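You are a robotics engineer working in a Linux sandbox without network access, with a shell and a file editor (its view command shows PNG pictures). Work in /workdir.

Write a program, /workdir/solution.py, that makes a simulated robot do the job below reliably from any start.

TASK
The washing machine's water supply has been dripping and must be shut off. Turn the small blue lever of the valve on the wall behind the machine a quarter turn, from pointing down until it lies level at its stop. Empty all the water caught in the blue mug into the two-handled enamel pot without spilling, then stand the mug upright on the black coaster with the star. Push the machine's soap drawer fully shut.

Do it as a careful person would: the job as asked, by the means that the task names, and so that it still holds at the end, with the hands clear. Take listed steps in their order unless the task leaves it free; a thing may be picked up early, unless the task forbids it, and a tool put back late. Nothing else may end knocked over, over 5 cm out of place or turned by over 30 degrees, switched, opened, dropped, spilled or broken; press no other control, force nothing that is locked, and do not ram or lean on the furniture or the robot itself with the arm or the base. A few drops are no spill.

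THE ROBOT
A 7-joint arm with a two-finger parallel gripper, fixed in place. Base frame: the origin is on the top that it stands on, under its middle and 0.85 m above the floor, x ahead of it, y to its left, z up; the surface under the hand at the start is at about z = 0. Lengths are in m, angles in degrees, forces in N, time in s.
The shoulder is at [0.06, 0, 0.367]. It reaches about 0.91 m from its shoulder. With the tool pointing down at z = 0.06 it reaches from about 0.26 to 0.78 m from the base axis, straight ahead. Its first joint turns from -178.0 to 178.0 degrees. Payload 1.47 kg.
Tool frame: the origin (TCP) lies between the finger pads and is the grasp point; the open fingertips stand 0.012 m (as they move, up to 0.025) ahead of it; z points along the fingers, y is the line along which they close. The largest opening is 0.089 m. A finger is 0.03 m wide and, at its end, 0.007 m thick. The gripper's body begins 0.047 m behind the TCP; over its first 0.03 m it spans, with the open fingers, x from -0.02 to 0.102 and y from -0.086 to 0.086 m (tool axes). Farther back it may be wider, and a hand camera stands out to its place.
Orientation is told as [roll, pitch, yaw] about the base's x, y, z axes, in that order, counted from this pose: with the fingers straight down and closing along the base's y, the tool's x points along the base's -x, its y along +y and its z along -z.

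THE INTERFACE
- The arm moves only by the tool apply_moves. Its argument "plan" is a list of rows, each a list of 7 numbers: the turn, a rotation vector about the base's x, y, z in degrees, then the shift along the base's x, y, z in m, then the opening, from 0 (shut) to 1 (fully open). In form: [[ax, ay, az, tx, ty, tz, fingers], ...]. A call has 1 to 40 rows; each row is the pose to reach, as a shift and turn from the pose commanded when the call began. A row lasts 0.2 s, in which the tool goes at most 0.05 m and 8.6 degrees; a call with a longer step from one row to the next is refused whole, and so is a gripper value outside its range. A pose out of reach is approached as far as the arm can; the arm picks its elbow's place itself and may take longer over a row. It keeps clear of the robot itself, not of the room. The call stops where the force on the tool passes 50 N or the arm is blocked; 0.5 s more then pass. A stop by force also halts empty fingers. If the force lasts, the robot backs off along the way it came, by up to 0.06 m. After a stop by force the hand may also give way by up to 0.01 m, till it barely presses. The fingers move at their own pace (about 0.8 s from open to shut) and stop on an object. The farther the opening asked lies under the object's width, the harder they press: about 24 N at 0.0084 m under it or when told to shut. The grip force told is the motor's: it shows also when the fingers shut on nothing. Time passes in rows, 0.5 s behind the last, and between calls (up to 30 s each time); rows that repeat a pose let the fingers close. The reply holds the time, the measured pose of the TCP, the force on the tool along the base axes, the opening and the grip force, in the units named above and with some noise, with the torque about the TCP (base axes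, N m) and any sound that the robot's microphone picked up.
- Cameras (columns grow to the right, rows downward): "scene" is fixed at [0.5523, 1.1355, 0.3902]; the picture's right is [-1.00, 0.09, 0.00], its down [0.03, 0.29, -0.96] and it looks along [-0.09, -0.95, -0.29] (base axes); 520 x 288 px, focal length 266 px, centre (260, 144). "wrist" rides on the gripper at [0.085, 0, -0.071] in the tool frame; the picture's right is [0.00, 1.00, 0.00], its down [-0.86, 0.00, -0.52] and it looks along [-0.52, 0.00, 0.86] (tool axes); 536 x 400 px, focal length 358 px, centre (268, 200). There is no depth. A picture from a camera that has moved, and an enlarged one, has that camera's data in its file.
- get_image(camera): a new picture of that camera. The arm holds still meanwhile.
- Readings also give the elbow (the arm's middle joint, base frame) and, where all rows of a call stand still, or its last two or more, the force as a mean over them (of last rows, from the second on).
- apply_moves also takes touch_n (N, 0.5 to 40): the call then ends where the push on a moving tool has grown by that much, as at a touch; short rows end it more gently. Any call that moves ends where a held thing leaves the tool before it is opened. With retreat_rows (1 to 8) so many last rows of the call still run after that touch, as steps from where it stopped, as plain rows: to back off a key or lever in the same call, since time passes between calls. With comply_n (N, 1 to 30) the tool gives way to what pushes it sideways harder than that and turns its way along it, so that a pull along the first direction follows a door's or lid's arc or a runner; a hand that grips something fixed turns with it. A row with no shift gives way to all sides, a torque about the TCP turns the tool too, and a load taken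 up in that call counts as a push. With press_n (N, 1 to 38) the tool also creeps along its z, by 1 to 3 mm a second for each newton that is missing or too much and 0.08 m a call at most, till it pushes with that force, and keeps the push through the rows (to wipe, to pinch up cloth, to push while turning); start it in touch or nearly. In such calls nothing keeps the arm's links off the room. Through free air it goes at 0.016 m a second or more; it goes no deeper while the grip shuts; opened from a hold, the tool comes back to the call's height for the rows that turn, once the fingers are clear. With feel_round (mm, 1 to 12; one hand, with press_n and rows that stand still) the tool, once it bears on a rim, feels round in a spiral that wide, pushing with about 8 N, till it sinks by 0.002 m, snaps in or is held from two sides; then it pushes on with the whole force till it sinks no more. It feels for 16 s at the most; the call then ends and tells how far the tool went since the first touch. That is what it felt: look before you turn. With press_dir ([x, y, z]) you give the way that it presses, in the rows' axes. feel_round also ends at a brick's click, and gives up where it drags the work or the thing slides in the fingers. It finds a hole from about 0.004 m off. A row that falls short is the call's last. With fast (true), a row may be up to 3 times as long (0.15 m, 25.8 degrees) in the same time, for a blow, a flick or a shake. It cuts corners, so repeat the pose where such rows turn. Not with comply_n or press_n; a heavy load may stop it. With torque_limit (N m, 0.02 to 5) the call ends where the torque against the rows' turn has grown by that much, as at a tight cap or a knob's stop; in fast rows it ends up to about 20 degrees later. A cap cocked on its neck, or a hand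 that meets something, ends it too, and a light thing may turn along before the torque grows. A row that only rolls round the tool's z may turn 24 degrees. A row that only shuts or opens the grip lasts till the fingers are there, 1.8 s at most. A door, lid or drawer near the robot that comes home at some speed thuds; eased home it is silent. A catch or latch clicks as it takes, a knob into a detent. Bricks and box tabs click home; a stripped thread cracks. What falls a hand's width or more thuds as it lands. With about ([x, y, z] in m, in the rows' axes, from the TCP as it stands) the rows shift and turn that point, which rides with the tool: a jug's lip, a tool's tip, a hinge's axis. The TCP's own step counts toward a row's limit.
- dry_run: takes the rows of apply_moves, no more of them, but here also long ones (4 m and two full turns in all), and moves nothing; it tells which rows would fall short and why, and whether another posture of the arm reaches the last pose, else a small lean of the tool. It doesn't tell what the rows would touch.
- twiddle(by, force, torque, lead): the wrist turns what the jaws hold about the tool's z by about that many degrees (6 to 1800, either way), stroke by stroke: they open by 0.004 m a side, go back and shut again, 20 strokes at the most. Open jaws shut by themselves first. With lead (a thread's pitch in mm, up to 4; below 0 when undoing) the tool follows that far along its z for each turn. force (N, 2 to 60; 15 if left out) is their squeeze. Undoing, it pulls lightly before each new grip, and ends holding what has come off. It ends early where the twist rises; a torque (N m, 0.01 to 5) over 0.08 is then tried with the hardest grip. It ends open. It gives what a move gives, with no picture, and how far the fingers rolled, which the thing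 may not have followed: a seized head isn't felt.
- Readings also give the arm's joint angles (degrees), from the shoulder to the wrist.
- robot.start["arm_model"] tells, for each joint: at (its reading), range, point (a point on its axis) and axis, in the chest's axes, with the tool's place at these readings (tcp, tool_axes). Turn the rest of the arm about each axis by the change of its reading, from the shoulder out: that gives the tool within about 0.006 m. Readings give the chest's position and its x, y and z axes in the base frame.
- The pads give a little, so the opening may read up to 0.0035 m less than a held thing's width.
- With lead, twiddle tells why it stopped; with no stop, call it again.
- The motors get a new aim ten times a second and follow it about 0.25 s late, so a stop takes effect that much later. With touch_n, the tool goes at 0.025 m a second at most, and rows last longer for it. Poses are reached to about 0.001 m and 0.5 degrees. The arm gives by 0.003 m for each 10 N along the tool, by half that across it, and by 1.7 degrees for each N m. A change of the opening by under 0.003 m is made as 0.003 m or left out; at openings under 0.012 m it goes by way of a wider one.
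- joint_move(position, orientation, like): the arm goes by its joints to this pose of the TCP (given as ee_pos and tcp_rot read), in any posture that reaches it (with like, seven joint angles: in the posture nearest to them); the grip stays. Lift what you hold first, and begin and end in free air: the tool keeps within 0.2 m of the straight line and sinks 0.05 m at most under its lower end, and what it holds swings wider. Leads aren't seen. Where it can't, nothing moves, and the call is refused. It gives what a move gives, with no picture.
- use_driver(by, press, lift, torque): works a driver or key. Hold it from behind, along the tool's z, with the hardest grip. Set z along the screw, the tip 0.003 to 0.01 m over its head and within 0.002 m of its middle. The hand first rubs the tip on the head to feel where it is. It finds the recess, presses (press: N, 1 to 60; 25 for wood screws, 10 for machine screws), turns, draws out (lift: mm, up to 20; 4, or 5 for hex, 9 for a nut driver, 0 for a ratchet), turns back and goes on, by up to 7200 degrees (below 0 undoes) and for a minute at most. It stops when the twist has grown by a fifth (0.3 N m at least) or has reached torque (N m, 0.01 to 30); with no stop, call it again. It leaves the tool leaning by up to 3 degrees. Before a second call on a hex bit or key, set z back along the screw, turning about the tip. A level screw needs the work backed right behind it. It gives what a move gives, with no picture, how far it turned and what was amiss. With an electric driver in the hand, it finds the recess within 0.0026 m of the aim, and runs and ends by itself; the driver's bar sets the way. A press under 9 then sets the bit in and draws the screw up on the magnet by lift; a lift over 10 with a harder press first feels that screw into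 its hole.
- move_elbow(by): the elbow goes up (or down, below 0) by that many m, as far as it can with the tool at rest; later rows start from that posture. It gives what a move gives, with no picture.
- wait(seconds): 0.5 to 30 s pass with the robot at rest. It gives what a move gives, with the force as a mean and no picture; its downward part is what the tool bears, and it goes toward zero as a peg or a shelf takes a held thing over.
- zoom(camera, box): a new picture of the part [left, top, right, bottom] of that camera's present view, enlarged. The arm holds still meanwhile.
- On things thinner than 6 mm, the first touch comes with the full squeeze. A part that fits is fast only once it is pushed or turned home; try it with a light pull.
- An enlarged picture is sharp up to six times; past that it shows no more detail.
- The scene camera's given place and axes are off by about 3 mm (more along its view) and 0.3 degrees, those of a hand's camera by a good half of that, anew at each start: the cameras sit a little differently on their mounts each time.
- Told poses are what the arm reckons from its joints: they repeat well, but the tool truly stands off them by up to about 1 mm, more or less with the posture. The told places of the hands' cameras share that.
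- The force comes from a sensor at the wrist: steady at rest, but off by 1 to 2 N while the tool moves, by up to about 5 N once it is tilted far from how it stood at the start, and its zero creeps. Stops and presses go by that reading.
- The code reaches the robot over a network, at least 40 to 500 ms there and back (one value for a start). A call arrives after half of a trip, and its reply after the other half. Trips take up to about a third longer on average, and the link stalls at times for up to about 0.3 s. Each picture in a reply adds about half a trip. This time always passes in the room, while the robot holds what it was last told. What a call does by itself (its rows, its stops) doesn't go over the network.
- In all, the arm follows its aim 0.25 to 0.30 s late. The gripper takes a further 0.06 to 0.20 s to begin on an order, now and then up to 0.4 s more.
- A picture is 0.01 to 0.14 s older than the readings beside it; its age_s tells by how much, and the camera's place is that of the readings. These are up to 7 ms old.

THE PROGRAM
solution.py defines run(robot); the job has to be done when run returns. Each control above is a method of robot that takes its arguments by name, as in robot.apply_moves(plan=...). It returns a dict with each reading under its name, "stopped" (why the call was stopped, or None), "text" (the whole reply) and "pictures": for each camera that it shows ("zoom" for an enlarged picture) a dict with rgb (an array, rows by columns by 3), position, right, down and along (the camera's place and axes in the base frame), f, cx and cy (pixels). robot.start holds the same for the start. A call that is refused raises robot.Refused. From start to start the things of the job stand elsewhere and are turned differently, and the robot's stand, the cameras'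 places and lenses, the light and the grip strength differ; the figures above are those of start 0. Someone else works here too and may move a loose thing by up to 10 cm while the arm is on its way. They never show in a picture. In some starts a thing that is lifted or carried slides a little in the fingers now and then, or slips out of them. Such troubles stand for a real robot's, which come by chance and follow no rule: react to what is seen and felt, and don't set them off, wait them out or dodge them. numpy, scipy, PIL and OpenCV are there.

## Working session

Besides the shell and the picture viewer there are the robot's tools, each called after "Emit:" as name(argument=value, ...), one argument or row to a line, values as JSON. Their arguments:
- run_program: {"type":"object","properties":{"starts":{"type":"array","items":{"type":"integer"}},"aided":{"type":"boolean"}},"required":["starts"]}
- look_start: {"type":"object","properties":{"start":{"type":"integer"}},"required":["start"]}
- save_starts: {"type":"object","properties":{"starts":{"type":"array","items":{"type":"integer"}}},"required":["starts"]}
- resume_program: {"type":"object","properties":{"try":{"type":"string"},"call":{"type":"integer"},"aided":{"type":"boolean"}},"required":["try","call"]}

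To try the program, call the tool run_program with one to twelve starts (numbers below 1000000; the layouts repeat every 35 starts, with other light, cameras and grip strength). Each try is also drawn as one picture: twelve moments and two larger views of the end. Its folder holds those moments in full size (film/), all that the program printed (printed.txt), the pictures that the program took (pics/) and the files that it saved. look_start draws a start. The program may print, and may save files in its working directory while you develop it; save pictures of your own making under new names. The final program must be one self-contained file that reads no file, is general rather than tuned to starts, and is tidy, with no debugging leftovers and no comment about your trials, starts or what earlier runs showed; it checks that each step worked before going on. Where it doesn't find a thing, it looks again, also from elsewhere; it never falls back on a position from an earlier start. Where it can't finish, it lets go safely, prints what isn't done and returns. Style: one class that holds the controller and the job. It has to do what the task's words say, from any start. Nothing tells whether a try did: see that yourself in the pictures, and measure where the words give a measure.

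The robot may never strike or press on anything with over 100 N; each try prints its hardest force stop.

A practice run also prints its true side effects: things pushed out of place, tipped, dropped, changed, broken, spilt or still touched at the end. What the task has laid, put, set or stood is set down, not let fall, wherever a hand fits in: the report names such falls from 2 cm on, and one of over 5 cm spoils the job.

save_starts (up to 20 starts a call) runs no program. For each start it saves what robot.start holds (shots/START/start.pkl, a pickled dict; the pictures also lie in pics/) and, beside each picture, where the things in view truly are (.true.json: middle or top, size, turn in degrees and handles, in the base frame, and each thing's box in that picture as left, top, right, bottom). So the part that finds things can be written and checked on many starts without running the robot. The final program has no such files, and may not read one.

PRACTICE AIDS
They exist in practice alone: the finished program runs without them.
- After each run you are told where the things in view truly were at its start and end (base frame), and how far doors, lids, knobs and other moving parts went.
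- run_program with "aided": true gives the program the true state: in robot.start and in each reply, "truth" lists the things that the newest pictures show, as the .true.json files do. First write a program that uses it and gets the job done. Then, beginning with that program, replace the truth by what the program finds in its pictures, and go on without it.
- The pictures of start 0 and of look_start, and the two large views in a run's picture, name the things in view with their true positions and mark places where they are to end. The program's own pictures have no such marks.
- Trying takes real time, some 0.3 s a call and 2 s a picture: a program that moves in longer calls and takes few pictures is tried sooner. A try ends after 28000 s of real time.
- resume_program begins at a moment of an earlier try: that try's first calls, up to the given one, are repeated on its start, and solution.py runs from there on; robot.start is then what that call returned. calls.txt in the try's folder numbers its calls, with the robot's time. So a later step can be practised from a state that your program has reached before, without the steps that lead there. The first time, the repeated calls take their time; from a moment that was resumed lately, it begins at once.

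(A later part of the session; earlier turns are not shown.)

```bash
cd /workdir; cat > dev/tab2.py <<'E'
import pickle, json, glob, numpy as np, sys
from PIL import Image
for s in range(40):
    d=pickle.load(open(f'shots/{s}/start.pkl','rb'))
    T={}
    for c in ('scene','wrist'):
        for t in json.load(open(f'shots/{s}/pics/000_{c}.true.json'))['things']:
            T.setdefault(t['name'],t)
    v=T.get('washer stop valve lever'); dr=T.get('washing machine soap drawer')
    n=np.array(dr['axis'][:2]); n/=np.linalg.norm(n)  # out of wall
    u=np.array([n[1],-n[0]])
    def L(p): p=np.array(p[:2]); return '(%.3f,%.3f)'%(p@u,p@n)
    pv=np.array(v['pivot'][:2]) if v else np.zeros(2)
    def R(p): p=np.array(p[:2])-pv; return '(%6.3f,%6.3f)'%(p@u,p@n)
    a=np.degrees(np.arctan2(u[1],u[0]))
    m=T['mug'];p=T['enamel dye pot'];c=T.get('powdered coaster')
    print('%2d'%s,'u%4.0f'%a,'piv',L(v['pivot']) if v else None,'drw',R(dr['centre']),dr['now'],'mug',R(m['centre']),'%4.0f'%((m['yaw']-a+180)%360-180),'pot',R(p['centre']),'%4.0f'%((p['yaw']-a+90)%180-90),'co',R(c['centre']) if c else None,'ee',R(d['ee_pos']),'cam',R(d['pictures']['scene']['position']),m['size'][1:],p['size'][1:], [k for k in T if k not in ('mug','enamel dye pot','powdered coaster','washer stop valve lever','washing machine soap drawer','laundry detergent','small spray bottle','washing machine plug')])
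for k in range(4):
    W=Image.new('RGB',(520*3,288*4))
    for i in range(12):
        s=k*12+i
        if s>=40: break
        d=pickle.load(open(f'shots/{s}/start.pkl','rb'))
        W.paste(Image.fromarray(d['pictures']['scene']['rgb']),((i%3)*520,(i//3)*288))
    W.save(f'dev/sc{k}.png')
    W=Image.new('RGB',(536*4,400*3))
    for i in range(12):
        s=k*12+i
        if s>=40: break
        d=pickle.load(open(f'shots/{s}/start.pkl','rb'))
        W.paste(Image.fromarray(d['pictures']['wrist']['rgb']),((i%4)*536,(i//4)*400))
    W.save(f'dev/wr{k}.png')
E
python3 dev/tab2.py
```

```text
 0 u  45 piv (0.630,-0.442) drw ( 0.056, 0.545) 0.1 mug (-0.248, 0.361)   59 pot ( 0.008, 0.158)  -83 co (-0.209, 0.107) ee (-0.172, 0.377) cam ( 0.563, 0.854) [0.078, 0.095] [0.189, 0.1] []
 1 u  -0 piv (0.580,-0.442) drw ( 0.056, 0.545) 0.1 mug (-0.275, 0.463) -169 pot (-0.005, 0.404)   13 co (-0.099, 0.071) ee (-0.258, 0.388) cam ( 0.307, 1.050) [0.078, 0.095] [0.189, 0.1] []
 2 u  45 piv (0.581,-0.442) drw ( 0.054, 0.545) 0.1 mug (-0.113, 0.470) -100 pot ( 0.039, 0.098)   88 co (-0.236, 0.294) ee (-0.220, 0.289) cam ( 0.033, 1.174) [0.078, 0.095] [0.189, 0.1] []
 3 u  45 piv (0.581,-0.442) drw ( 0.054, 0.545) 0.1 mug (-0.287, 0.410) -155 pot (-0.032, 0.319)   62 co (-0.104, 0.056) ee (-0.214, 0.292) cam ( 0.710, 0.601) [0.078, 0.095] [0.189, 0.1] []
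 4 u  -0 piv (0.580,-0.442) drw ( 0.056, 0.545) 0.1 mug (-0.218, 0.367) -153 pot (-0.072, 0.107)  -16 co (-0.377, 0.225) ee (-0.205, 0.555) cam ( 0.562, 0.802) [0.078, 0.095] [0.189, 0.1] []
 5 u  45 piv (0.581,-0.442) drw ( 0.055, 0.544) 0.1 mug (-0.270, 0.410)   83 pot ( 0.071, 0.353)   72 co (-0.144, 0.093) ee (-0.175, 0.516) cam ( 0.411, 0.999) [0.078, 0.095] [0.189, 0.1] []
 6 u  -0 piv (0.580,-0.442) drw ( 0.056, 0.545) 0.1 mug (-0.192, 0.452) -174 pot ( 0.026, 0.389)   70 co (-0.082, 0.129) ee (-0.212, 0.566) cam ( 0.765, 0.416) [0.078, 0.095] [0.189, 0.1] []
 7 u  45 piv (0.581,-0.442) drw ( 0.054, 0.545) 0.1 mug (-0.272, 0.407) -136 pot ( 0.036, 0.333)   79 co (-0.062, 0.088) ee (-0.093, 0.366) cam ( 0.762, 0.442) [0.078, 0.095] [0.189, 0.1] []
 8 u  45 piv (0.580,-0.392) drw ( 0.056, 0.545) 0.1 mug (-0.177, 0.293)  -58 pot ( 0.059, 0.305)   -8 co (-0.161, 0.116) ee (-0.054, 0.482) cam ( 0.275, 1.107) [0.078, 0.095] [0.189, 0.1] []
 9 u  45 piv (0.581,-0.442) drw ( 0.054, 0.545) 0.1 mug (-0.228, 0.384)   69 pot ( 0.028, 0.155)  -34 co (-0.206, 0.066) ee (-0.236, 0.273) cam ( 0.161, 1.144) [0.078, 0.095] [0.189, 0.1] []
10 u  45 piv (0.581,-0.442) drw ( 0.054, 0.545) 0.1 mug (-0.250, 0.469)  -60 pot (-0.040, 0.429)    7 co (-0.009, 0.149) ee (-0.118, 0.350) cam ( 0.385, 1.002) [0.078, 0.095] [0.189, 0.1] []
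11 u -45 piv (0.630,-0.442) drw ( 0.055, 0.544) 0.1 mug (-0.348, 0.393)  144 pot ( 0.047, 0.382)   75 co (-0.035, 0.062) ee (-0.399, 0.674) cam ( 0.778, 0.436) [0.078, 0.095] [0.189, 0.1] []
12 u  -0 piv (0.680,-0.442) drw ( 0.056, 0.545) 0.1 mug (-0.332, 0.465)  -91 pot ( 0.062, 0.332)    2 co ( 0.019, 0.016) ee (-0.338, 0.252) cam ( 0.727, 0.569) [0.078, 0.095] [0.189, 0.1] []
13 u  45 piv (0.581,-0.442) drw ( 0.054, 0.545) 0.1 mug (-0.154, 0.274)    8 pot ( 0.076, 0.322)  -90 co ( 0.011, 0.091) ee (-0.134, 0.404) cam (-0.442, 1.051) [0.078, 0.095] [0.189, 0.1] []
14 u  -0 piv (0.630,-0.442) drw ( 0.056, 0.545) 0.1 mug (-0.301, 0.267)   28 pot ( 0.063, 0.370)  -68 co (-0.146, 0.127) ee (-0.207, 0.240) cam ( 0.441, 0.999) [0.078, 0.095] [0.189, 0.1] []
15 u  45 piv (0.630,-0.442) drw ( 0.055, 0.544) 0.1 mug (-0.335, 0.404) -138 pot (-0.053, 0.342)   15 co (-0.070, 0.083) ee (-0.245, 0.658) cam ( 0.618, 0.739) [0.078, 0.095] [0.189, 0.1] []
16 u  45 piv (0.581,-0.442) drw ( 0.055, 0.544) 0.1 mug (-0.308, 0.211)  103 pot (-0.021, 0.308)   38 co (-0.086, 0.045) ee (-0.195, 0.569) cam ( 0.734, 0.423) [0.078, 0.095] [0.189, 0.1] []
17 u  45 piv (0.630,-0.442) drw ( 0.056, 0.545) 0.1 mug (-0.343, 0.364)   72 pot ( 0.034, 0.294)   -3 co (-0.202, 0.150) ee (-0.270, 0.613) cam ( 0.056, 1.147) [0.078, 0.095] [0.189, 0.1] []
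18 u  45 piv (0.581,-0.442) drw ( 0.054, 0.545) 0.1 mug (-0.095, 0.312)   99 pot ( 0.069, 0.322)  -90 co (-0.284, 0.276) ee (-0.134, 0.711) cam ( 0.377, 0.994) [0.078, 0.095] [0.189, 0.1] []
19 u  45 piv (0.630,-0.442) drw ( 0.055, 0.544) 0.1 mug (-0.236, 0.475) -170 pot (-0.045, 0.406)   88 co (-0.101, 0.151) ee (-0.379, 0.243) cam ( 0.727, 0.429) [0.078, 0.095] [0.189, 0.1] ['tumble dryer plug', 'washing machine cord']
20 u -45 piv (0.581,-0.442) drw ( 0.055, 0.544) 0.1 mug (-0.247, 0.128) -121 pot (-0.193, 0.404)  -88 co (-0.098, 0.078) ee (-0.191, 0.486) cam ( 0.186, 1.144) [0.078, 0.095] [0.189, 0.1] []
21 u  45 piv (0.680,-0.442) drw ( 0.056, 0.545) 0.1 mug (-0.300, 0.402)  164 pot ( 0.052, 0.206)   38 co (-0.204, 0.077) ee (-0.161, 0.288) cam ( 0.396, 1.042) [0.078, 0.095] [0.189, 0.1] []
22 u  45 piv (0.581,-0.442) drw ( 0.055, 0.544) 0.1 mug (-0.301, 0.270) -110 pot ( 0.049, 0.274)    1 co (-0.209, 0.076) ee (-0.068, 0.262) cam ( 0.484, 0.882) [0.078, 0.095] [0.189, 0.1] []
23 u -45 piv (0.581,-0.392) drw ( 0.054, 0.545) 0.1 mug (-0.288, 0.414)   88 pot ( 0.030, 0.396)  -16 co (-0.067, 0.166) ee (-0.274, 0.620) cam ( 0.734, 0.561) [0.078, 0.095] [0.189, 0.1] []
24 u  -0 piv (0.680,-0.442) drw ( 0.056, 0.545) 0.1 mug (-0.355, 0.433) -176 pot ( 0.043, 0.185)   37 co (-0.139, 0.432) ee (-0.250, 0.271) cam ( 0.276, 1.093) [0.078, 0.095] [0.189, 0.1] []
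25 u -45 piv (0.680,-0.442) drw ( 0.056, 0.545) 0.1 mug (-0.346, 0.378)   74 pot (-0.087, 0.381)   -6 co (-0.203, 0.179) ee (-0.270, 0.627) cam ( 0.576, 0.819) [0.078, 0.095] [0.189, 0.1] []
26 u  45 piv (0.680,-0.441) drw ( 0.055, 0.544) 0.1 mug (-0.329, 0.383)   27 pot (-0.023, 0.347)  -80 co (-0.291, 0.078) ee (-0.261, 0.289) cam ( 0.549, 0.806) [0.078, 0.095] [0.189, 0.1] []
27 u -45 piv (0.680,-0.442) drw ( 0.056, 0.545) 0.1 mug (-0.359, 0.470)   68 pot ( 0.028, 0.171)   -9 co (-0.340, 0.265) ee (-0.195, 0.327) cam ( 0.533, 0.827) [0.078, 0.095] [0.189, 0.1] []
28 u  -0 piv (0.580,-0.442) drw ( 0.056, 0.545) 0.1 mug (-0.143, 0.491)    4 pot ( 0.048, 0.142)   20 co (-0.210, 0.087) ee (-0.158, 0.347) cam ( 0.412, 0.991) [0.078, 0.095] [0.189, 0.1] []
29 u -45 piv (0.581,-0.442) drw ( 0.055, 0.544) 0.1 mug (-0.370, 0.240)   77 pot (-0.073, 0.302)  -30 co (-0.009, 0.053) ee (-0.228, 0.611) cam ( 0.613, 0.733) [0.078, 0.095] [0.189, 0.1] []
30 u  45 piv (0.581,-0.442) drw ( 0.054, 0.545) 0.1 mug (-0.253, 0.399)   10 pot ( 0.041, 0.417)    6 co ( 0.021, 0.227) ee (-0.159, 0.283) cam (-0.261, 1.111) [0.078, 0.095] [0.189, 0.1] []
31 u  -0 piv (0.630,-0.392) drw ( 0.056, 0.545) 0.1 mug (-0.161, 0.387)  -39 pot ( 0.086, 0.236)   80 co (-0.106, 0.075) ee (-0.343, 0.250) cam (-0.531, 1.356) [0.078, 0.095] [0.189, 0.1] ['washing machine cord']
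32 u  45 piv (0.630,-0.442) drw ( 0.055, 0.544) 0.1 mug (-0.349, 0.438)  128 pot (-0.096, 0.407)  -87 co (-0.049, 0.025) ee (-0.231, 0.548) cam ( 0.825, 1.494) [0.078, 0.095] [0.189, 0.1] []
33 u  45 piv (0.580,-0.392) drw ( 0.055, 0.544) 0.1 mug (-0.283, 0.430)   13 pot ( 0.071, 0.303)   -1 co (-0.214, 0.111) ee (-0.457, 0.303) cam ( 0.478, 0.904) [0.078, 0.095] [0.189, 0.1] ['tumble dryer water tank', 'green cotton piece', 'tumble dryer plug', 'washing machine cord', 'tumble dryer cord']
34 u -45 piv (0.630,-0.442) drw ( 0.056, 0.545) 0.1 mug (-0.334, 0.231)   70 pot (-0.023, 0.119)  -85 co (-0.203, 0.045) ee (-0.386, 0.235) cam ( 0.432, 0.981) [0.078, 0.095] [0.189, 0.1] ['tumble dryer plug', 'washing machine cord']
35 u  45 piv (0.630,-0.442) drw ( 0.055, 0.544) 0.1 mug (-0.248, 0.361)   59 pot ( 0.008, 0.158)  -83 co (-0.209, 0.107) ee (-0.204, 0.347) cam ( 0.214, 1.125) [0.078, 0.095] [0.189, 0.1] []
36 u  -0 piv (0.580,-0.442) drw ( 0.056, 0.545) 0.1 mug (-0.275, 0.463) -169 pot (-0.005, 0.404)   13 co (-0.099, 0.071) ee (-0.234, 0.530) cam ( 0.489, 0.924) [0.078, 0.095] [0.189, 0.1] []
37 u  45 piv (0.581,-0.442) drw ( 0.054, 0.545) 0.1 mug (-0.113, 0.470) -100 pot ( 0.039, 0.098)   88 co (-0.236, 0.294) ee (-0.046, 0.440) cam ( 0.719, 0.410) [0.078, 0.095] [0.189, 0.1] []
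38 u  45 piv (0.581,-0.442) drw ( 0.054, 0.545) 0.1 mug (-0.287, 0.410) -155 pot (-0.032, 0.319)   62 co (-0.104, 0.056) ee (-0.310, 0.269) cam (-0.138, 1.171) [0.078, 0.095] [0.189, 0.1] []
39 u  -0 piv (0.580,-0.442) drw ( 0.056, 0.545) 0.1 mug (-0.218, 0.367) -153 pot (-0.072, 0.107)  -16 co (-0.377, 0.225) ee (-0.227, 0.590) cam ( 0.634, 0.391) [0.078, 0.095] [0.189, 0.1] []
```

View /workdir/dev/sc0.png

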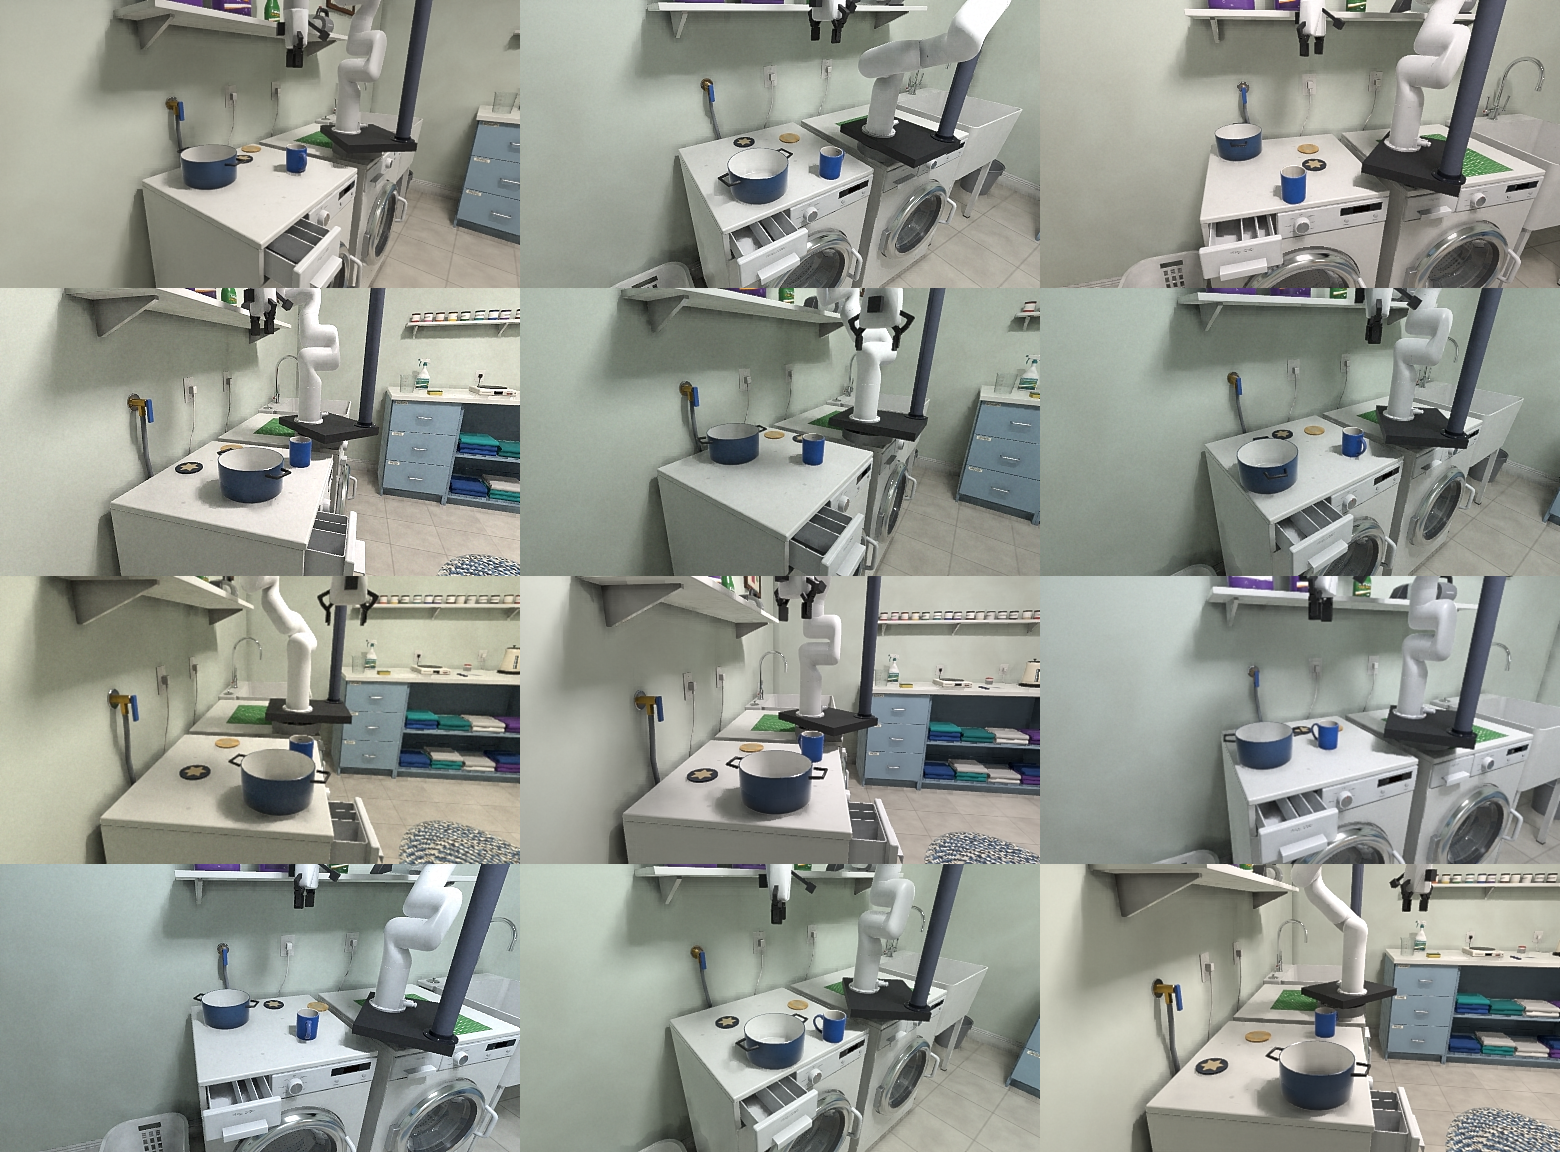

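View /workdir/dev/wr0.png

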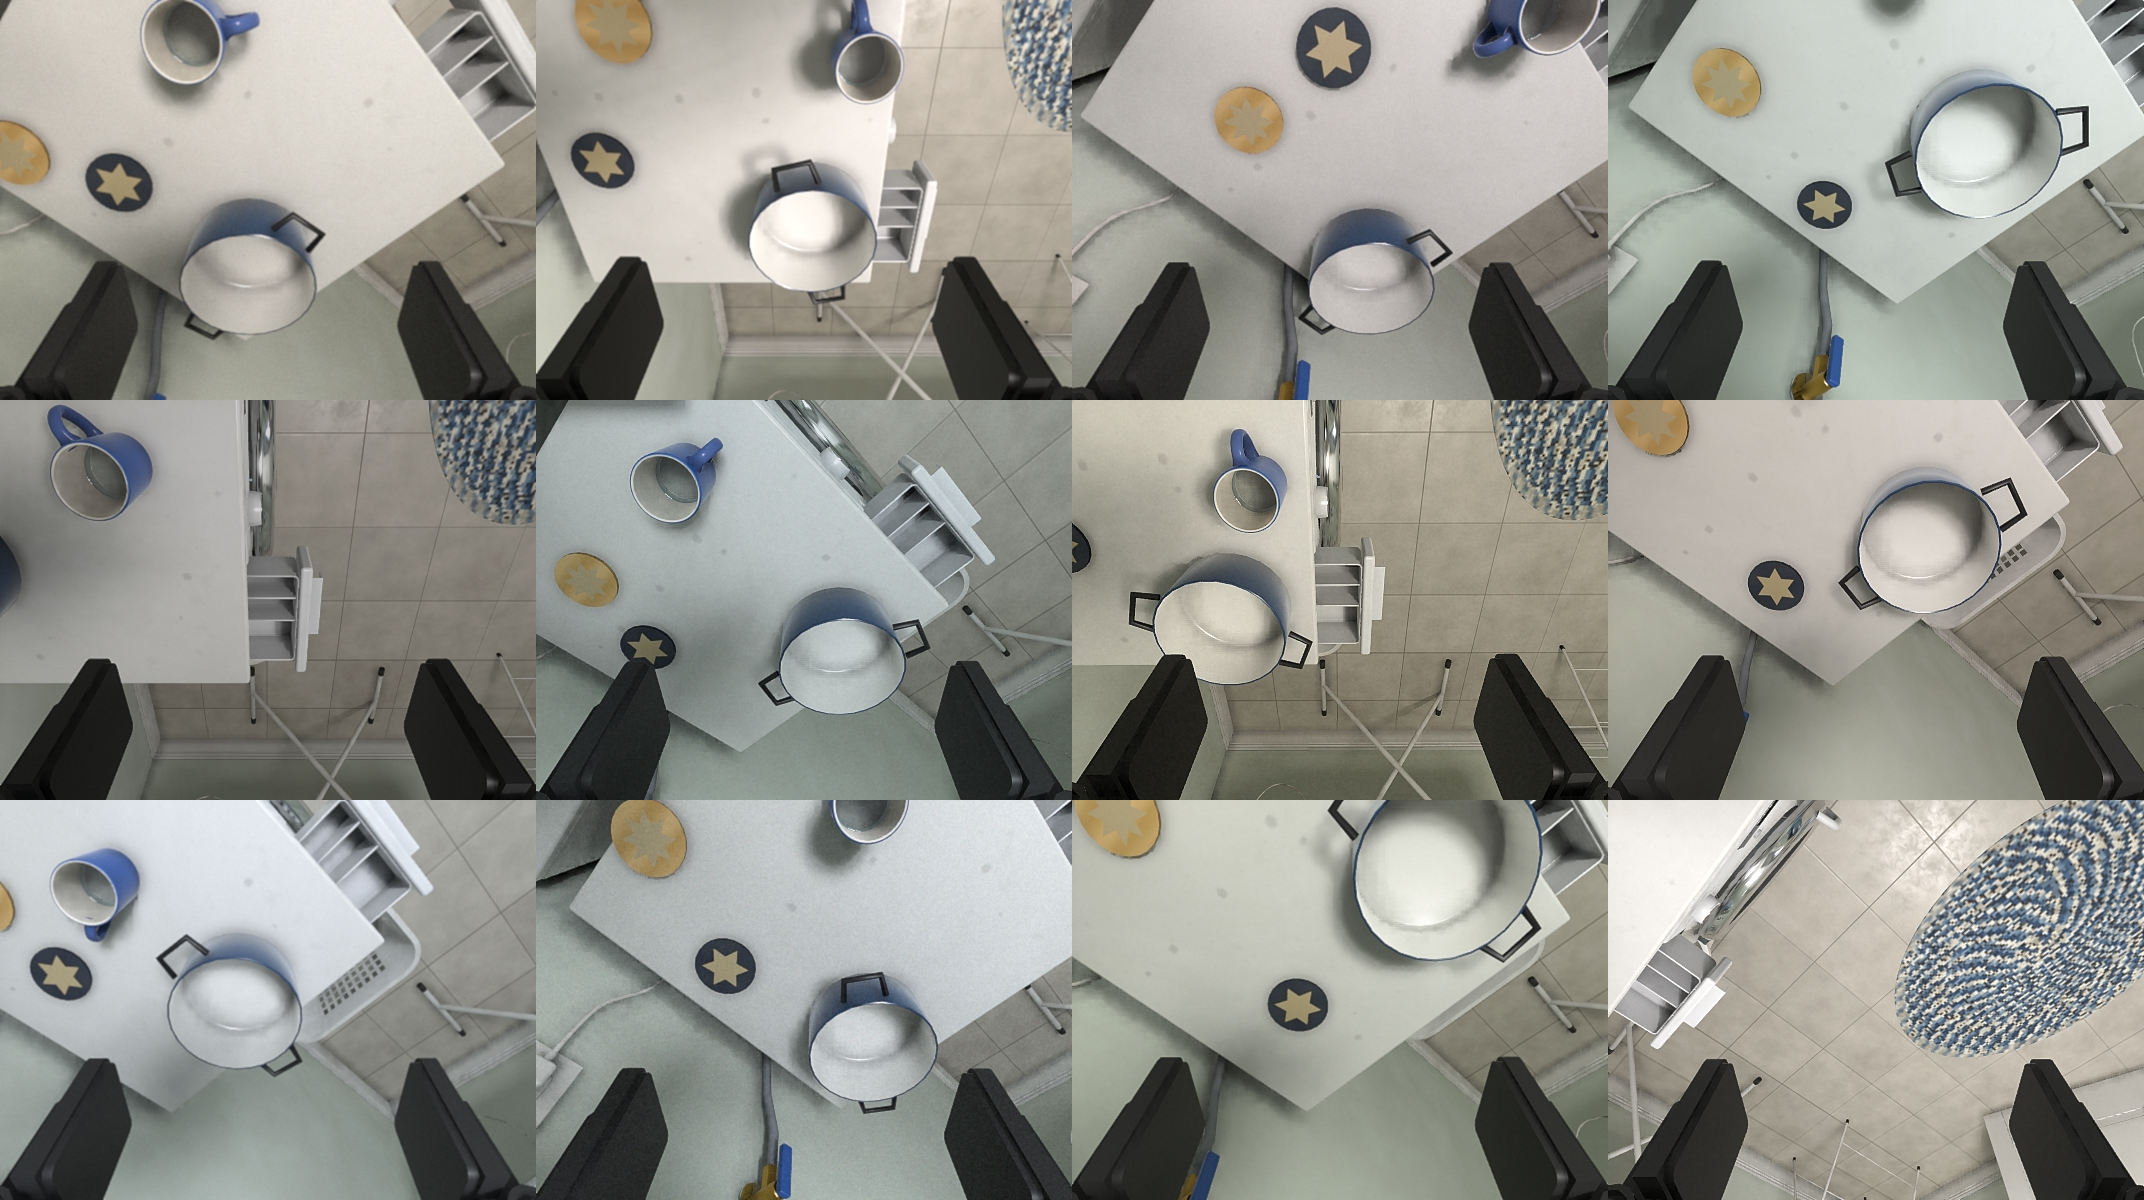

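View /workdir/dev/sc1.png

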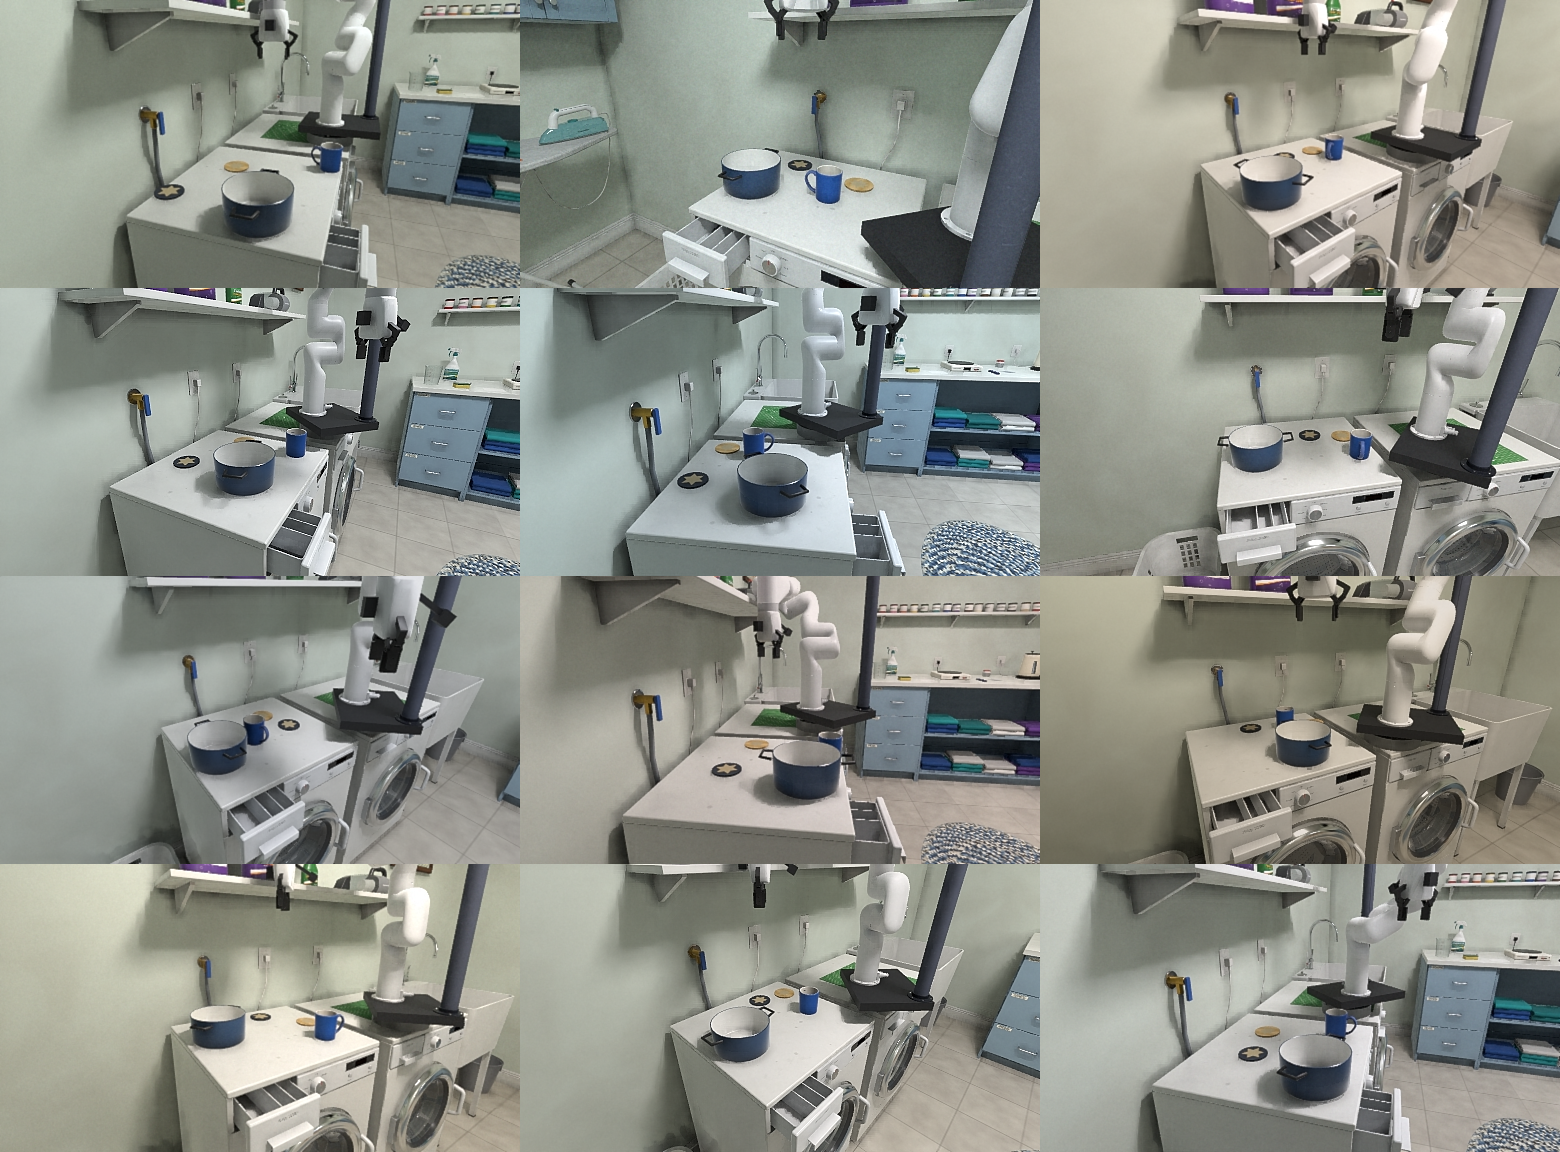

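View /workdir/dev/sc2.png

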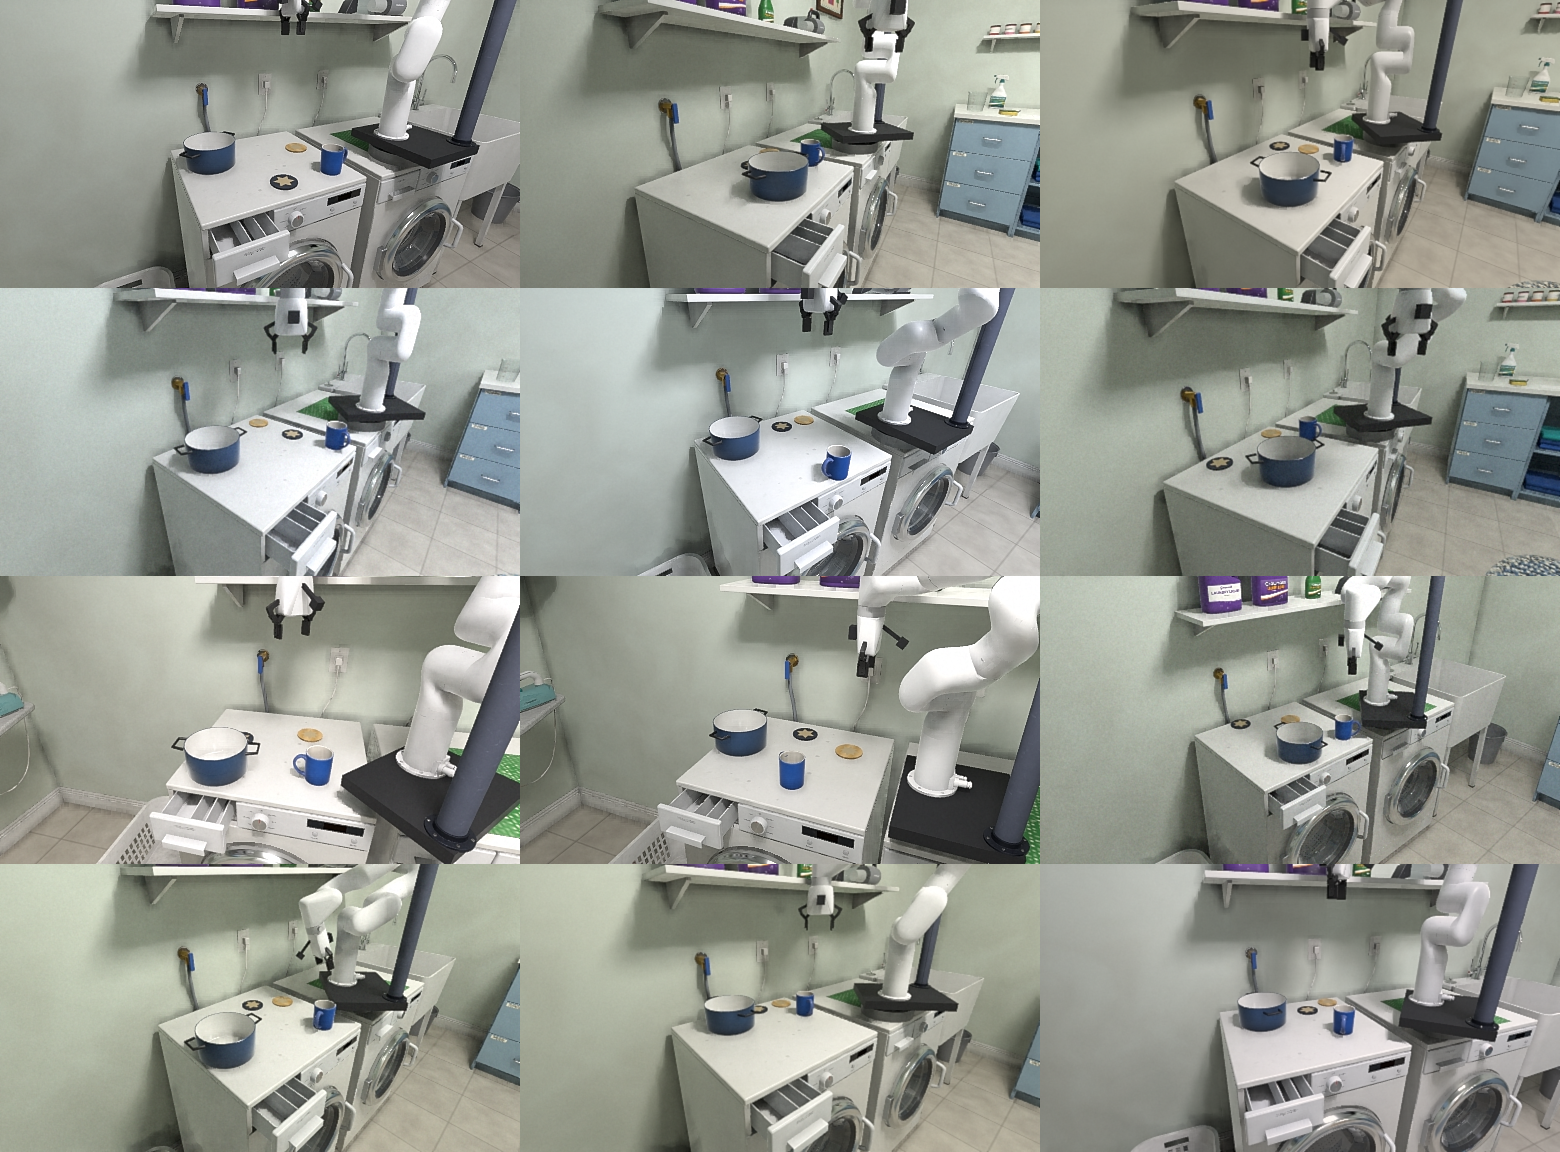

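```bash
cd /workdir; cat > solution.py <<'E'
import numpy as np, pickle
from scipy.spatial.transform import Rotation as Ro
def proj(c,p):
    d=np.array(p)-c['position']; z=d@c['along']
    return c['cx']+c['f']*(d@c['right'])/z, c['cy']+c['f']*(d@c['down'])/z, z
def run(robot):
    s=robot.start
    T={t['name']:t for t in s['truth']} if isinstance(s['truth'],list) else s['truth']
    print(T)
    c=s['pictures']['scene']
    for p,w in ((T['washer stop valve lever']['pivot'],0.13),(T['washing machine soap drawer']['centre'],0.22),(T['mug']['centre'],0.12),(np.array(s['ee_pos'])+[0,0,0.02],0.2),([0,0,0.15],0.4)):
        u,v,z=proj(c,p); r=w*c['f']/z
        box=[int(max(0,u-r)),int(max(0,v-r*0.75)),int(min(520,u+r)),int(min(288,v+r*0.75))]
        try:
            o=robot.zoom(camera='scene',box=box)
            z=o['pictures']['zoom']; print(box,z['rgb'].shape,{k:v for k,v in z.items() if k!='rgb'}); print(o['text'])
        except robot.Refused as e: print('refused',box,e)
    o=robot.apply_moves(plan=[[0,0,0,0,0,-0.01,1]])
    print(o['text']); print(o.keys(), o['pictures'].keys())
    o=robot.dry_run(plan=[[0,0,0,0.9,0,-0.01,1],[0,90,0,0.1,0,-0.01,1]])
    print(o)
    print([a for a in dir(robot)])
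E
```

```text
(no output)
```

Emit:
run_program(
  starts=[7,2],
  aided=true,
)

```text
start 7: the program ran to its end; ended at 2 s after 7 calls; force stops 0; side effects: none; picture: runs/004_start7/film.png
truly, at the start (base frame, m): washer stop valve lever middle [0.722, 0.098, 0.226], turned to 0.0 degrees (shut 0.0, open 90.0); mug middle [0.243, 0.194, 0.048], turned -91.0 degrees; enamel dye pot middle [0.513, 0.359, 0.05], turned -56.0 degrees; powdered coaster middle [0.617, 0.116, 0.004], turned 85.0 degrees; washing machine soap drawer middle [0.376, 0.522, -0.08], slid to 0.1 (shut 0.0, open 0.2); laundry detergent middle [0.523, -0.014, 0.692], turned -135.0 degrees
truly, at the end (base frame, m): washer stop valve lever middle [0.722, 0.098, 0.226], turned to 0.0 degrees (shut 0.0, open 90.0); mug middle [0.243, 0.194, 0.048], turned -91.0 degrees; enamel dye pot middle [0.513, 0.359, 0.05], turned -56.0 degrees; powdered coaster middle [0.617, 0.116, 0.004], turned 85.0 degrees; washing machine soap drawer middle [0.376, 0.522, -0.08], slid to 0.1 (shut 0.0, open 0.2); laundry detergent middle [0.523, -0.014, 0.692], turned -135.0 degrees
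truly, parts that move: washer stop valve lever turns from 0 (shut) to 90 (open) degrees: 0 at the start, 0 to 0 on the way, 0 at the end; washing machine soap drawer slides from 0 (shut) to 200 (open) mm: 100 at the start, 100 to 100 on the way, 100 at the end
05, 0.4684]
tcp_rot: [0.0, 0.0, 0.1]
wrist_force: [0.0, 0.1, 0.2]
wrist_torque: [-0.01, 0.0, 0.01]
opening: 0.0889
finger_force: 0.0
joint angles: [35.0, -5.7, 5.2, 100.0, 0.5, 85.7, -139.9]
elbow: [0.076, 0.0171, 0.6642]
joints allow a turn about the tool's z of: [310.0, -30.0]
chest position: [-0.0002, -0.0002, 0.3669]
chest axes: [[1.0, 0.0, 0.0], [0.0, 1.0, 0.0], [0.0, 0.0, 1.0]]
dict_keys(['stopped', 'text', 'clock', 'ee_pos', 'tcp_rot', 'wrist_force', 'wrist_torque', 'opening', 'finger_force', 'joint angles', 'elbow', "joints allow a turn about the tool's z of", 'chest position', 'chest axes', 'truth', 'pictures']) dict_keys([])
{'stopped': None, 'text': 'would fall short: row 1, 2 (row 1: the arm is stretched; short by 0.685 m and 0.0 degrees; no clear posture reaches the last pose from here)', 'would fall short': 'row 1, 2 (row 1: the arm is stretched; short by 0.685 m and 0.0 degrees; no clear posture reaches the last pose from here)', 'truth': [{'name': 'washer stop valve lever', 'centre': [0.722, 0.098, 0.226], 'handles': [[0.722, 0.099, 0.21]], 'moves': 'turns', 'axis': [0.71, -0.71, 0.0], 'pivot': [0.723, 0.098, 0.25], 'now': 0.0, 'shut_open': [0.0, 90.0]}, {'name': 'mug', 'centre': [0.243, 0.194, 0.048], 'size': [0.116, 0.078, 0.095], 'yaw': -91.0, 'tilt': 0, 'foot_top_z': [0.0, 0.095], 'handles': [[0.241, 0.141, 0.056]]}, {'name': 'enamel dye pot', 'centre': [0.513, 0.359, 0.05], 'size': [0.272, 0.189, 0.1], 'yaw': -56.0, 'tilt': 0, 'foot_top_z': [0.0, 0.1]}, {'name': 'powdered coaster', 'centre': [0.617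, 0.116, 0.004], 'size': [0.096, 0.096, 0.008], 'yaw': 85.0, 'tilt': 0, 'foot_top_z': [0.0, 0.008]}, {'name': 'washing machine soap drawer', 'centre': [0.376, 0.522, -0.08], 'handles': [[0.305, 0.6, -0.099]], 'moves': 'slides', 'axis': [-0.71, 0.71, 0.0], 'now': 0.1, 'shut_open': [0.0, 0.2]}, {'name': 'laundry detergent', 'centre': [0.523, -0.014, 0.692], 'size': [0.165, 0.092, 0.283], 'yaw': -135.0, 'tilt': 0, 'foot_top_z': [0.55, 0.833], 'handles': [[0.476, -0.061, 0.713]]}], 'pictures': {}}
['Refused', '__class__', '__delattr__', '__dict__', '__dir__', '__doc__', '__eq__', '__firstlineno__', '__format__', '__ge__', '__getattr__', '__getattribute__', '__getstate__', '__gt__', '__hash__', '__init__', '__init_subclass__', '__le__', '__lt__', '__module__', '__ne__', '__new__', '__reduce__', '__reduce_ex__', '__repr__', '__setattr__', '__sizeof__', '__static_attributes__', '__str__', '__subclasshook__', '__weakref__', '_answer', '_n', 'start']

start 2: the program ran to its end; ended at 4 s after 7 calls; force stops 0; side effects: none; picture: runs/004_start2/film.png
truly, at the start (base frame, m): washer stop valve lever middle [0.722, 0.098, 0.226], turned to 0.0 degrees (shut 0.0, open 90.0); mug middle [0.311, 0.35, 0.048], turned -55.0 degrees; enamel dye pot middle [0.681, 0.195, 0.05], turned -47.0 degrees; powdered coaster middle [0.348, 0.139, 0.004], turned 129.0 degrees; washing machine soap drawer middle [0.376, 0.522, -0.08], slid to 0.1 (shut 0.0, open 0.2); laundry detergent middle [0.523, -0.014, 0.692], turned -135.0 degrees; washing machine plug middle [0.531, -0.149, 0.243], turned -135.0 degrees; small spray bottle middle [0.354, -0.184, 0.662], turned -135.0 degrees; laundry detergent middle [0.693, 0.156, 0.692], turned -135.0 degrees; powdered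 coaster middle [0.443, 0.019, 0.004], turned -45.0 degrees
truly, at the end (base frame, m): washer stop valve lever middle [0.722, 0.098, 0.226], turned to 0.0 degrees (shut 0.0, open 90.0); mug middle [0.311, 0.35, 0.048], turned -55.0 degrees; enamel dye pot middle [0.681, 0.195, 0.05], turned -47.0 degrees; powdered coaster middle [0.348, 0.139, 0.004], turned 129.0 degrees; washing machine soap drawer middle [0.376, 0.522, -0.08], slid to 0.1 (shut 0.0, open 0.2); laundry detergent middle [0.523, -0.014, 0.692], turned -135.0 degrees; washing machine plug middle [0.531, -0.149, 0.243], turned -135.0 degrees; small spray bottle middle [0.354, -0.184, 0.662], turned -135.0 degrees; laundry detergent middle [0.693, 0.156, 0.692], turned -135.0 degrees; powdered coaster middle [0.443, 0.019, 0.004], turned -45.0 degrees
truly, parts that move: washer stop valve lever turns from 0 (shut) to 90 (open) degrees: 0 at the start, 0 to 0 on the way, 0 at the end; washing machine soap drawer slides from 0 (shut) to 200 (open) mm: 100 at the start, 100 to 100 on the way, 100 at the end
from here; it does with the tool turned by [0.0, 21.0, -21.0] degrees about the base axes)', 'would fall short': 'row 1, 2 (row 1: the arm is stretched; short by 0.563 m and 0.0 degrees; no clear posture reaches the last pose from here; it does with the tool turned by [0.0, 21.0, -21.0] degrees about the base axes)', 'truth': [{'name': 'washer stop valve lever', 'centre': [0.722, 0.098, 0.226], 'handles': [[0.722, 0.099, 0.21]], 'moves': 'turns', 'axis': [0.71, -0.71, 0.0], 'pivot': [0.723, 0.098, 0.25], 'now': 0.0, 'shut_open': [0.0, 90.0]}, {'name': 'mug', 'centre': [0.311, 0.35, 0.048], 'size': [0.116, 0.078, 0.095], 'yaw': -55.0, 'tilt': 0, 'foot_top_z': [0.0, 0.095], 'handles': [[0.341, 0.306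, 0.056]]}, {'name': 'enamel dye pot', 'centre': [0.681, 0.195, 0.05], 'size': [0.272, 0.189, 0.1], 'yaw': -47.0, 'tilt': 0, 'foot_top_z': [0.0, 0.1]}, {'name': 'powdered coaster', 'centre': [0.348, 0.139, 0.004], 'size': [0.096, 0.096, 0.008], 'yaw': 129.0, 'tilt': 0, 'foot_top_z': [0.0, 0.008]}, {'name': 'washing machine soap drawer', 'centre': [0.376, 0.522, -0.08], 'handles': [[0.305, 0.6, -0.099]], 'moves': 'slides', 'axis': [-0.71, 0.71, 0.0], 'now': 0.1, 'shut_open': [0.0, 0.2]}, {'name': 'laundry detergent', 'centre': [0.523, -0.014, 0.692], 'size': [0.165, 0.092, 0.283], 'yaw': -135.0, 'tilt': 0, 'foot_top_z': [0.55, 0.833], 'handles': [[0.476, -0.061, 0.713]]}, {'name': 'washing machine plug', 'centre': [0.531, -0.149, 0.243], 'size': [0.026, 0.046, 0.026], 'yaw': -135.0, 'tilt': 90, 'foot_top_z': [0.22, 0.266]}, {'name': 'small spray bottle', 'centre': [0.354, -0.184, 0.662], 'size': [0.099, 0.052, 0.225], 'yaw': -135.0, 'tilt': 0, 'foot_top_z': [0.55, 0.775]}, {'name': 'laundry detergent', 'centre': [0.693, 0.156, 0.692], 'size': [0.165, 0.092, 0.283], 'yaw': -135.0, 'tilt': 0, 'foot_top_z': [0.55, 0.833], 'handles': [[0.646, 0.108, 0.713]]}, {'name': 'powdered coaster', 'centre': [0.443, 0.019, 0.004], 'size': [0.096, 0.096, 0.008], 'yaw': -45.0, 'tilt': 0, 'foot_top_z': [0.0, 0.008]}], 'pictures': {}}
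['Refused', '__class__', '__delattr__', '__dict__', '__dir__', '__doc__', '__eq__', '__firstlineno__', '__format__', '__ge__', '__getattr__', '__getattribute__', '__getstate__', '__gt__', '__hash__', '__init__', '__init_subclass__', '__le__', '__lt__', '__module__', '__ne__', '__new__', '__reduce__', '__reduce_ex__', '__repr__', '__setattr__', '__sizeof__', '__static_attributes__', '__str__', '__subclasshook__', '__weakref__', '_answer', '_n', 'start']
```

```bash
cd /workdir; ls runs/004_start7 runs/004_start7/pics runs/004_start7/film; cat runs/004_start7/calls.txt; grep -a "^\[" runs/004_start7/printed.txt | cut -c1-420 | head -5
cat > dev/mont.py <<'E'
import sys
from PIL import Image
out=sys.argv[1]; cols=int(sys.argv[2]); w=int(sys.argv[3]); fs=sys.argv[4:]
ims=[Image.open(f).convert('RGB') for f in fs]
ims=[i.resize((w,int(i.height*w/i.width)),Image.LANCZOS) if i.width!=w else i for i in ims]
h=max(i.height for i in ims); rows=(len(ims)+cols-1)//cols
W=Image.new('RGB',(w*cols,h*rows))
for k,i in enumerate(ims): W.paste(i,((k%cols)*w,(k//cols)*h))
W.save(out)
E
python3 dev/mont.py dev/m.png 4 480 $(ls runs/004_start7/pics/*zoom*.png | head -4) $(ls runs/004_start2/pics/*zoom*.png | head -4)
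```

```text
runs/004_start7:
calls.txt
film
film.png
pics
printed.txt
solution.py

runs/004_start7/film:
00_0s.png
01_0s.png
02_0s.png
03_0s.png
04_0s.png
05_0s.png
06_2s.png
07_2s.png
08_2s.png
09_2s.png
10_2s.png
11_2s.png

runs/004_start7/pics:
000_scene.json
000_scene.png
000_wrist.json
000_wrist.png
001_zoom.json
001_zoom.png
002_zoom.json
002_zoom.png
003_zoom.json
003_zoom.png
004_zoom.json
004_zoom.png
005_zoom.json
005_zoom.png
1 0.1 s zoom
2 0.4 s zoom
3 0.6 s zoom
4 0.9 s zoom
5 1.1 s zoom
6 2.1 s apply_moves
7 2.3 s dry_run
[92, 90, 186, 160] (288, 520, 3) {'position': array([0.9491, 0.9489, 0.3982]), 'right': array([-0.7969,  0.6041,  0.    ]), 'down': array([ 0.1446,  0.1908, -0.9709]), 'along': array([-0.5865, -0.7738, -0.2394]), 'f': 1230.2, 'cx': 757.8, 'cy': 222.2, 'age_s': 0.037}
[251, 195, 420, 288] (288, 520, 3) {'position': array([0.9491, 0.9489, 0.3982]), 'right': array([-0.7969,  0.6041,  0.    ]), 'down': array([ 0.1446,  0.1908, -0.9709]), 'along': array([-0.5865, -0.7738, -0.2394]), 'f': 920.0, 'cx': 27.7, 'cy': -155.1, 'age_s': 0.031}
[256, 145, 322, 194] (288, 520, 3) {'position': array([0.9491, 0.9489, 0.3982]), 'right': array([-0.7969,  0.6041,  0.    ]), 'down': array([ 0.1446,  0.1908, -0.9709]), 'along': array([-0.5865, -0.7738, -0.2394]), 'f': 1757.4, 'cx': 89.6, 'cy': -5.9, 'age_s': 0.015}
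[201, 0, 349, 87] (288, 520, 3) {'position': array([0.9491, 0.9489, 0.3982]), 'right': array([-0.7969,  0.6041,  0.    ]), 'down': array([ 0.1446,  0.1908, -0.9709]), 'along': array([-0.5865, -0.7738, -0.2394]), 'f': 989.8, 'cx': 210.3, 'cy': 476.7, 'age_s': 0.032}
[211, 60, 389, 193] (288, 520, 3) {'position': array([0.9491, 0.9489, 0.3982]), 'right': array([-0.7969,  0.6041,  0.    ]), 'down': array([ 0.1446,  0.1908, -0.9709]), 'along': array([-0.5865, -0.7738, -0.2394]), 'f': 647.5, 'cx': 173.4, 'cy': 181.9, 'age_s': 0.026}
```

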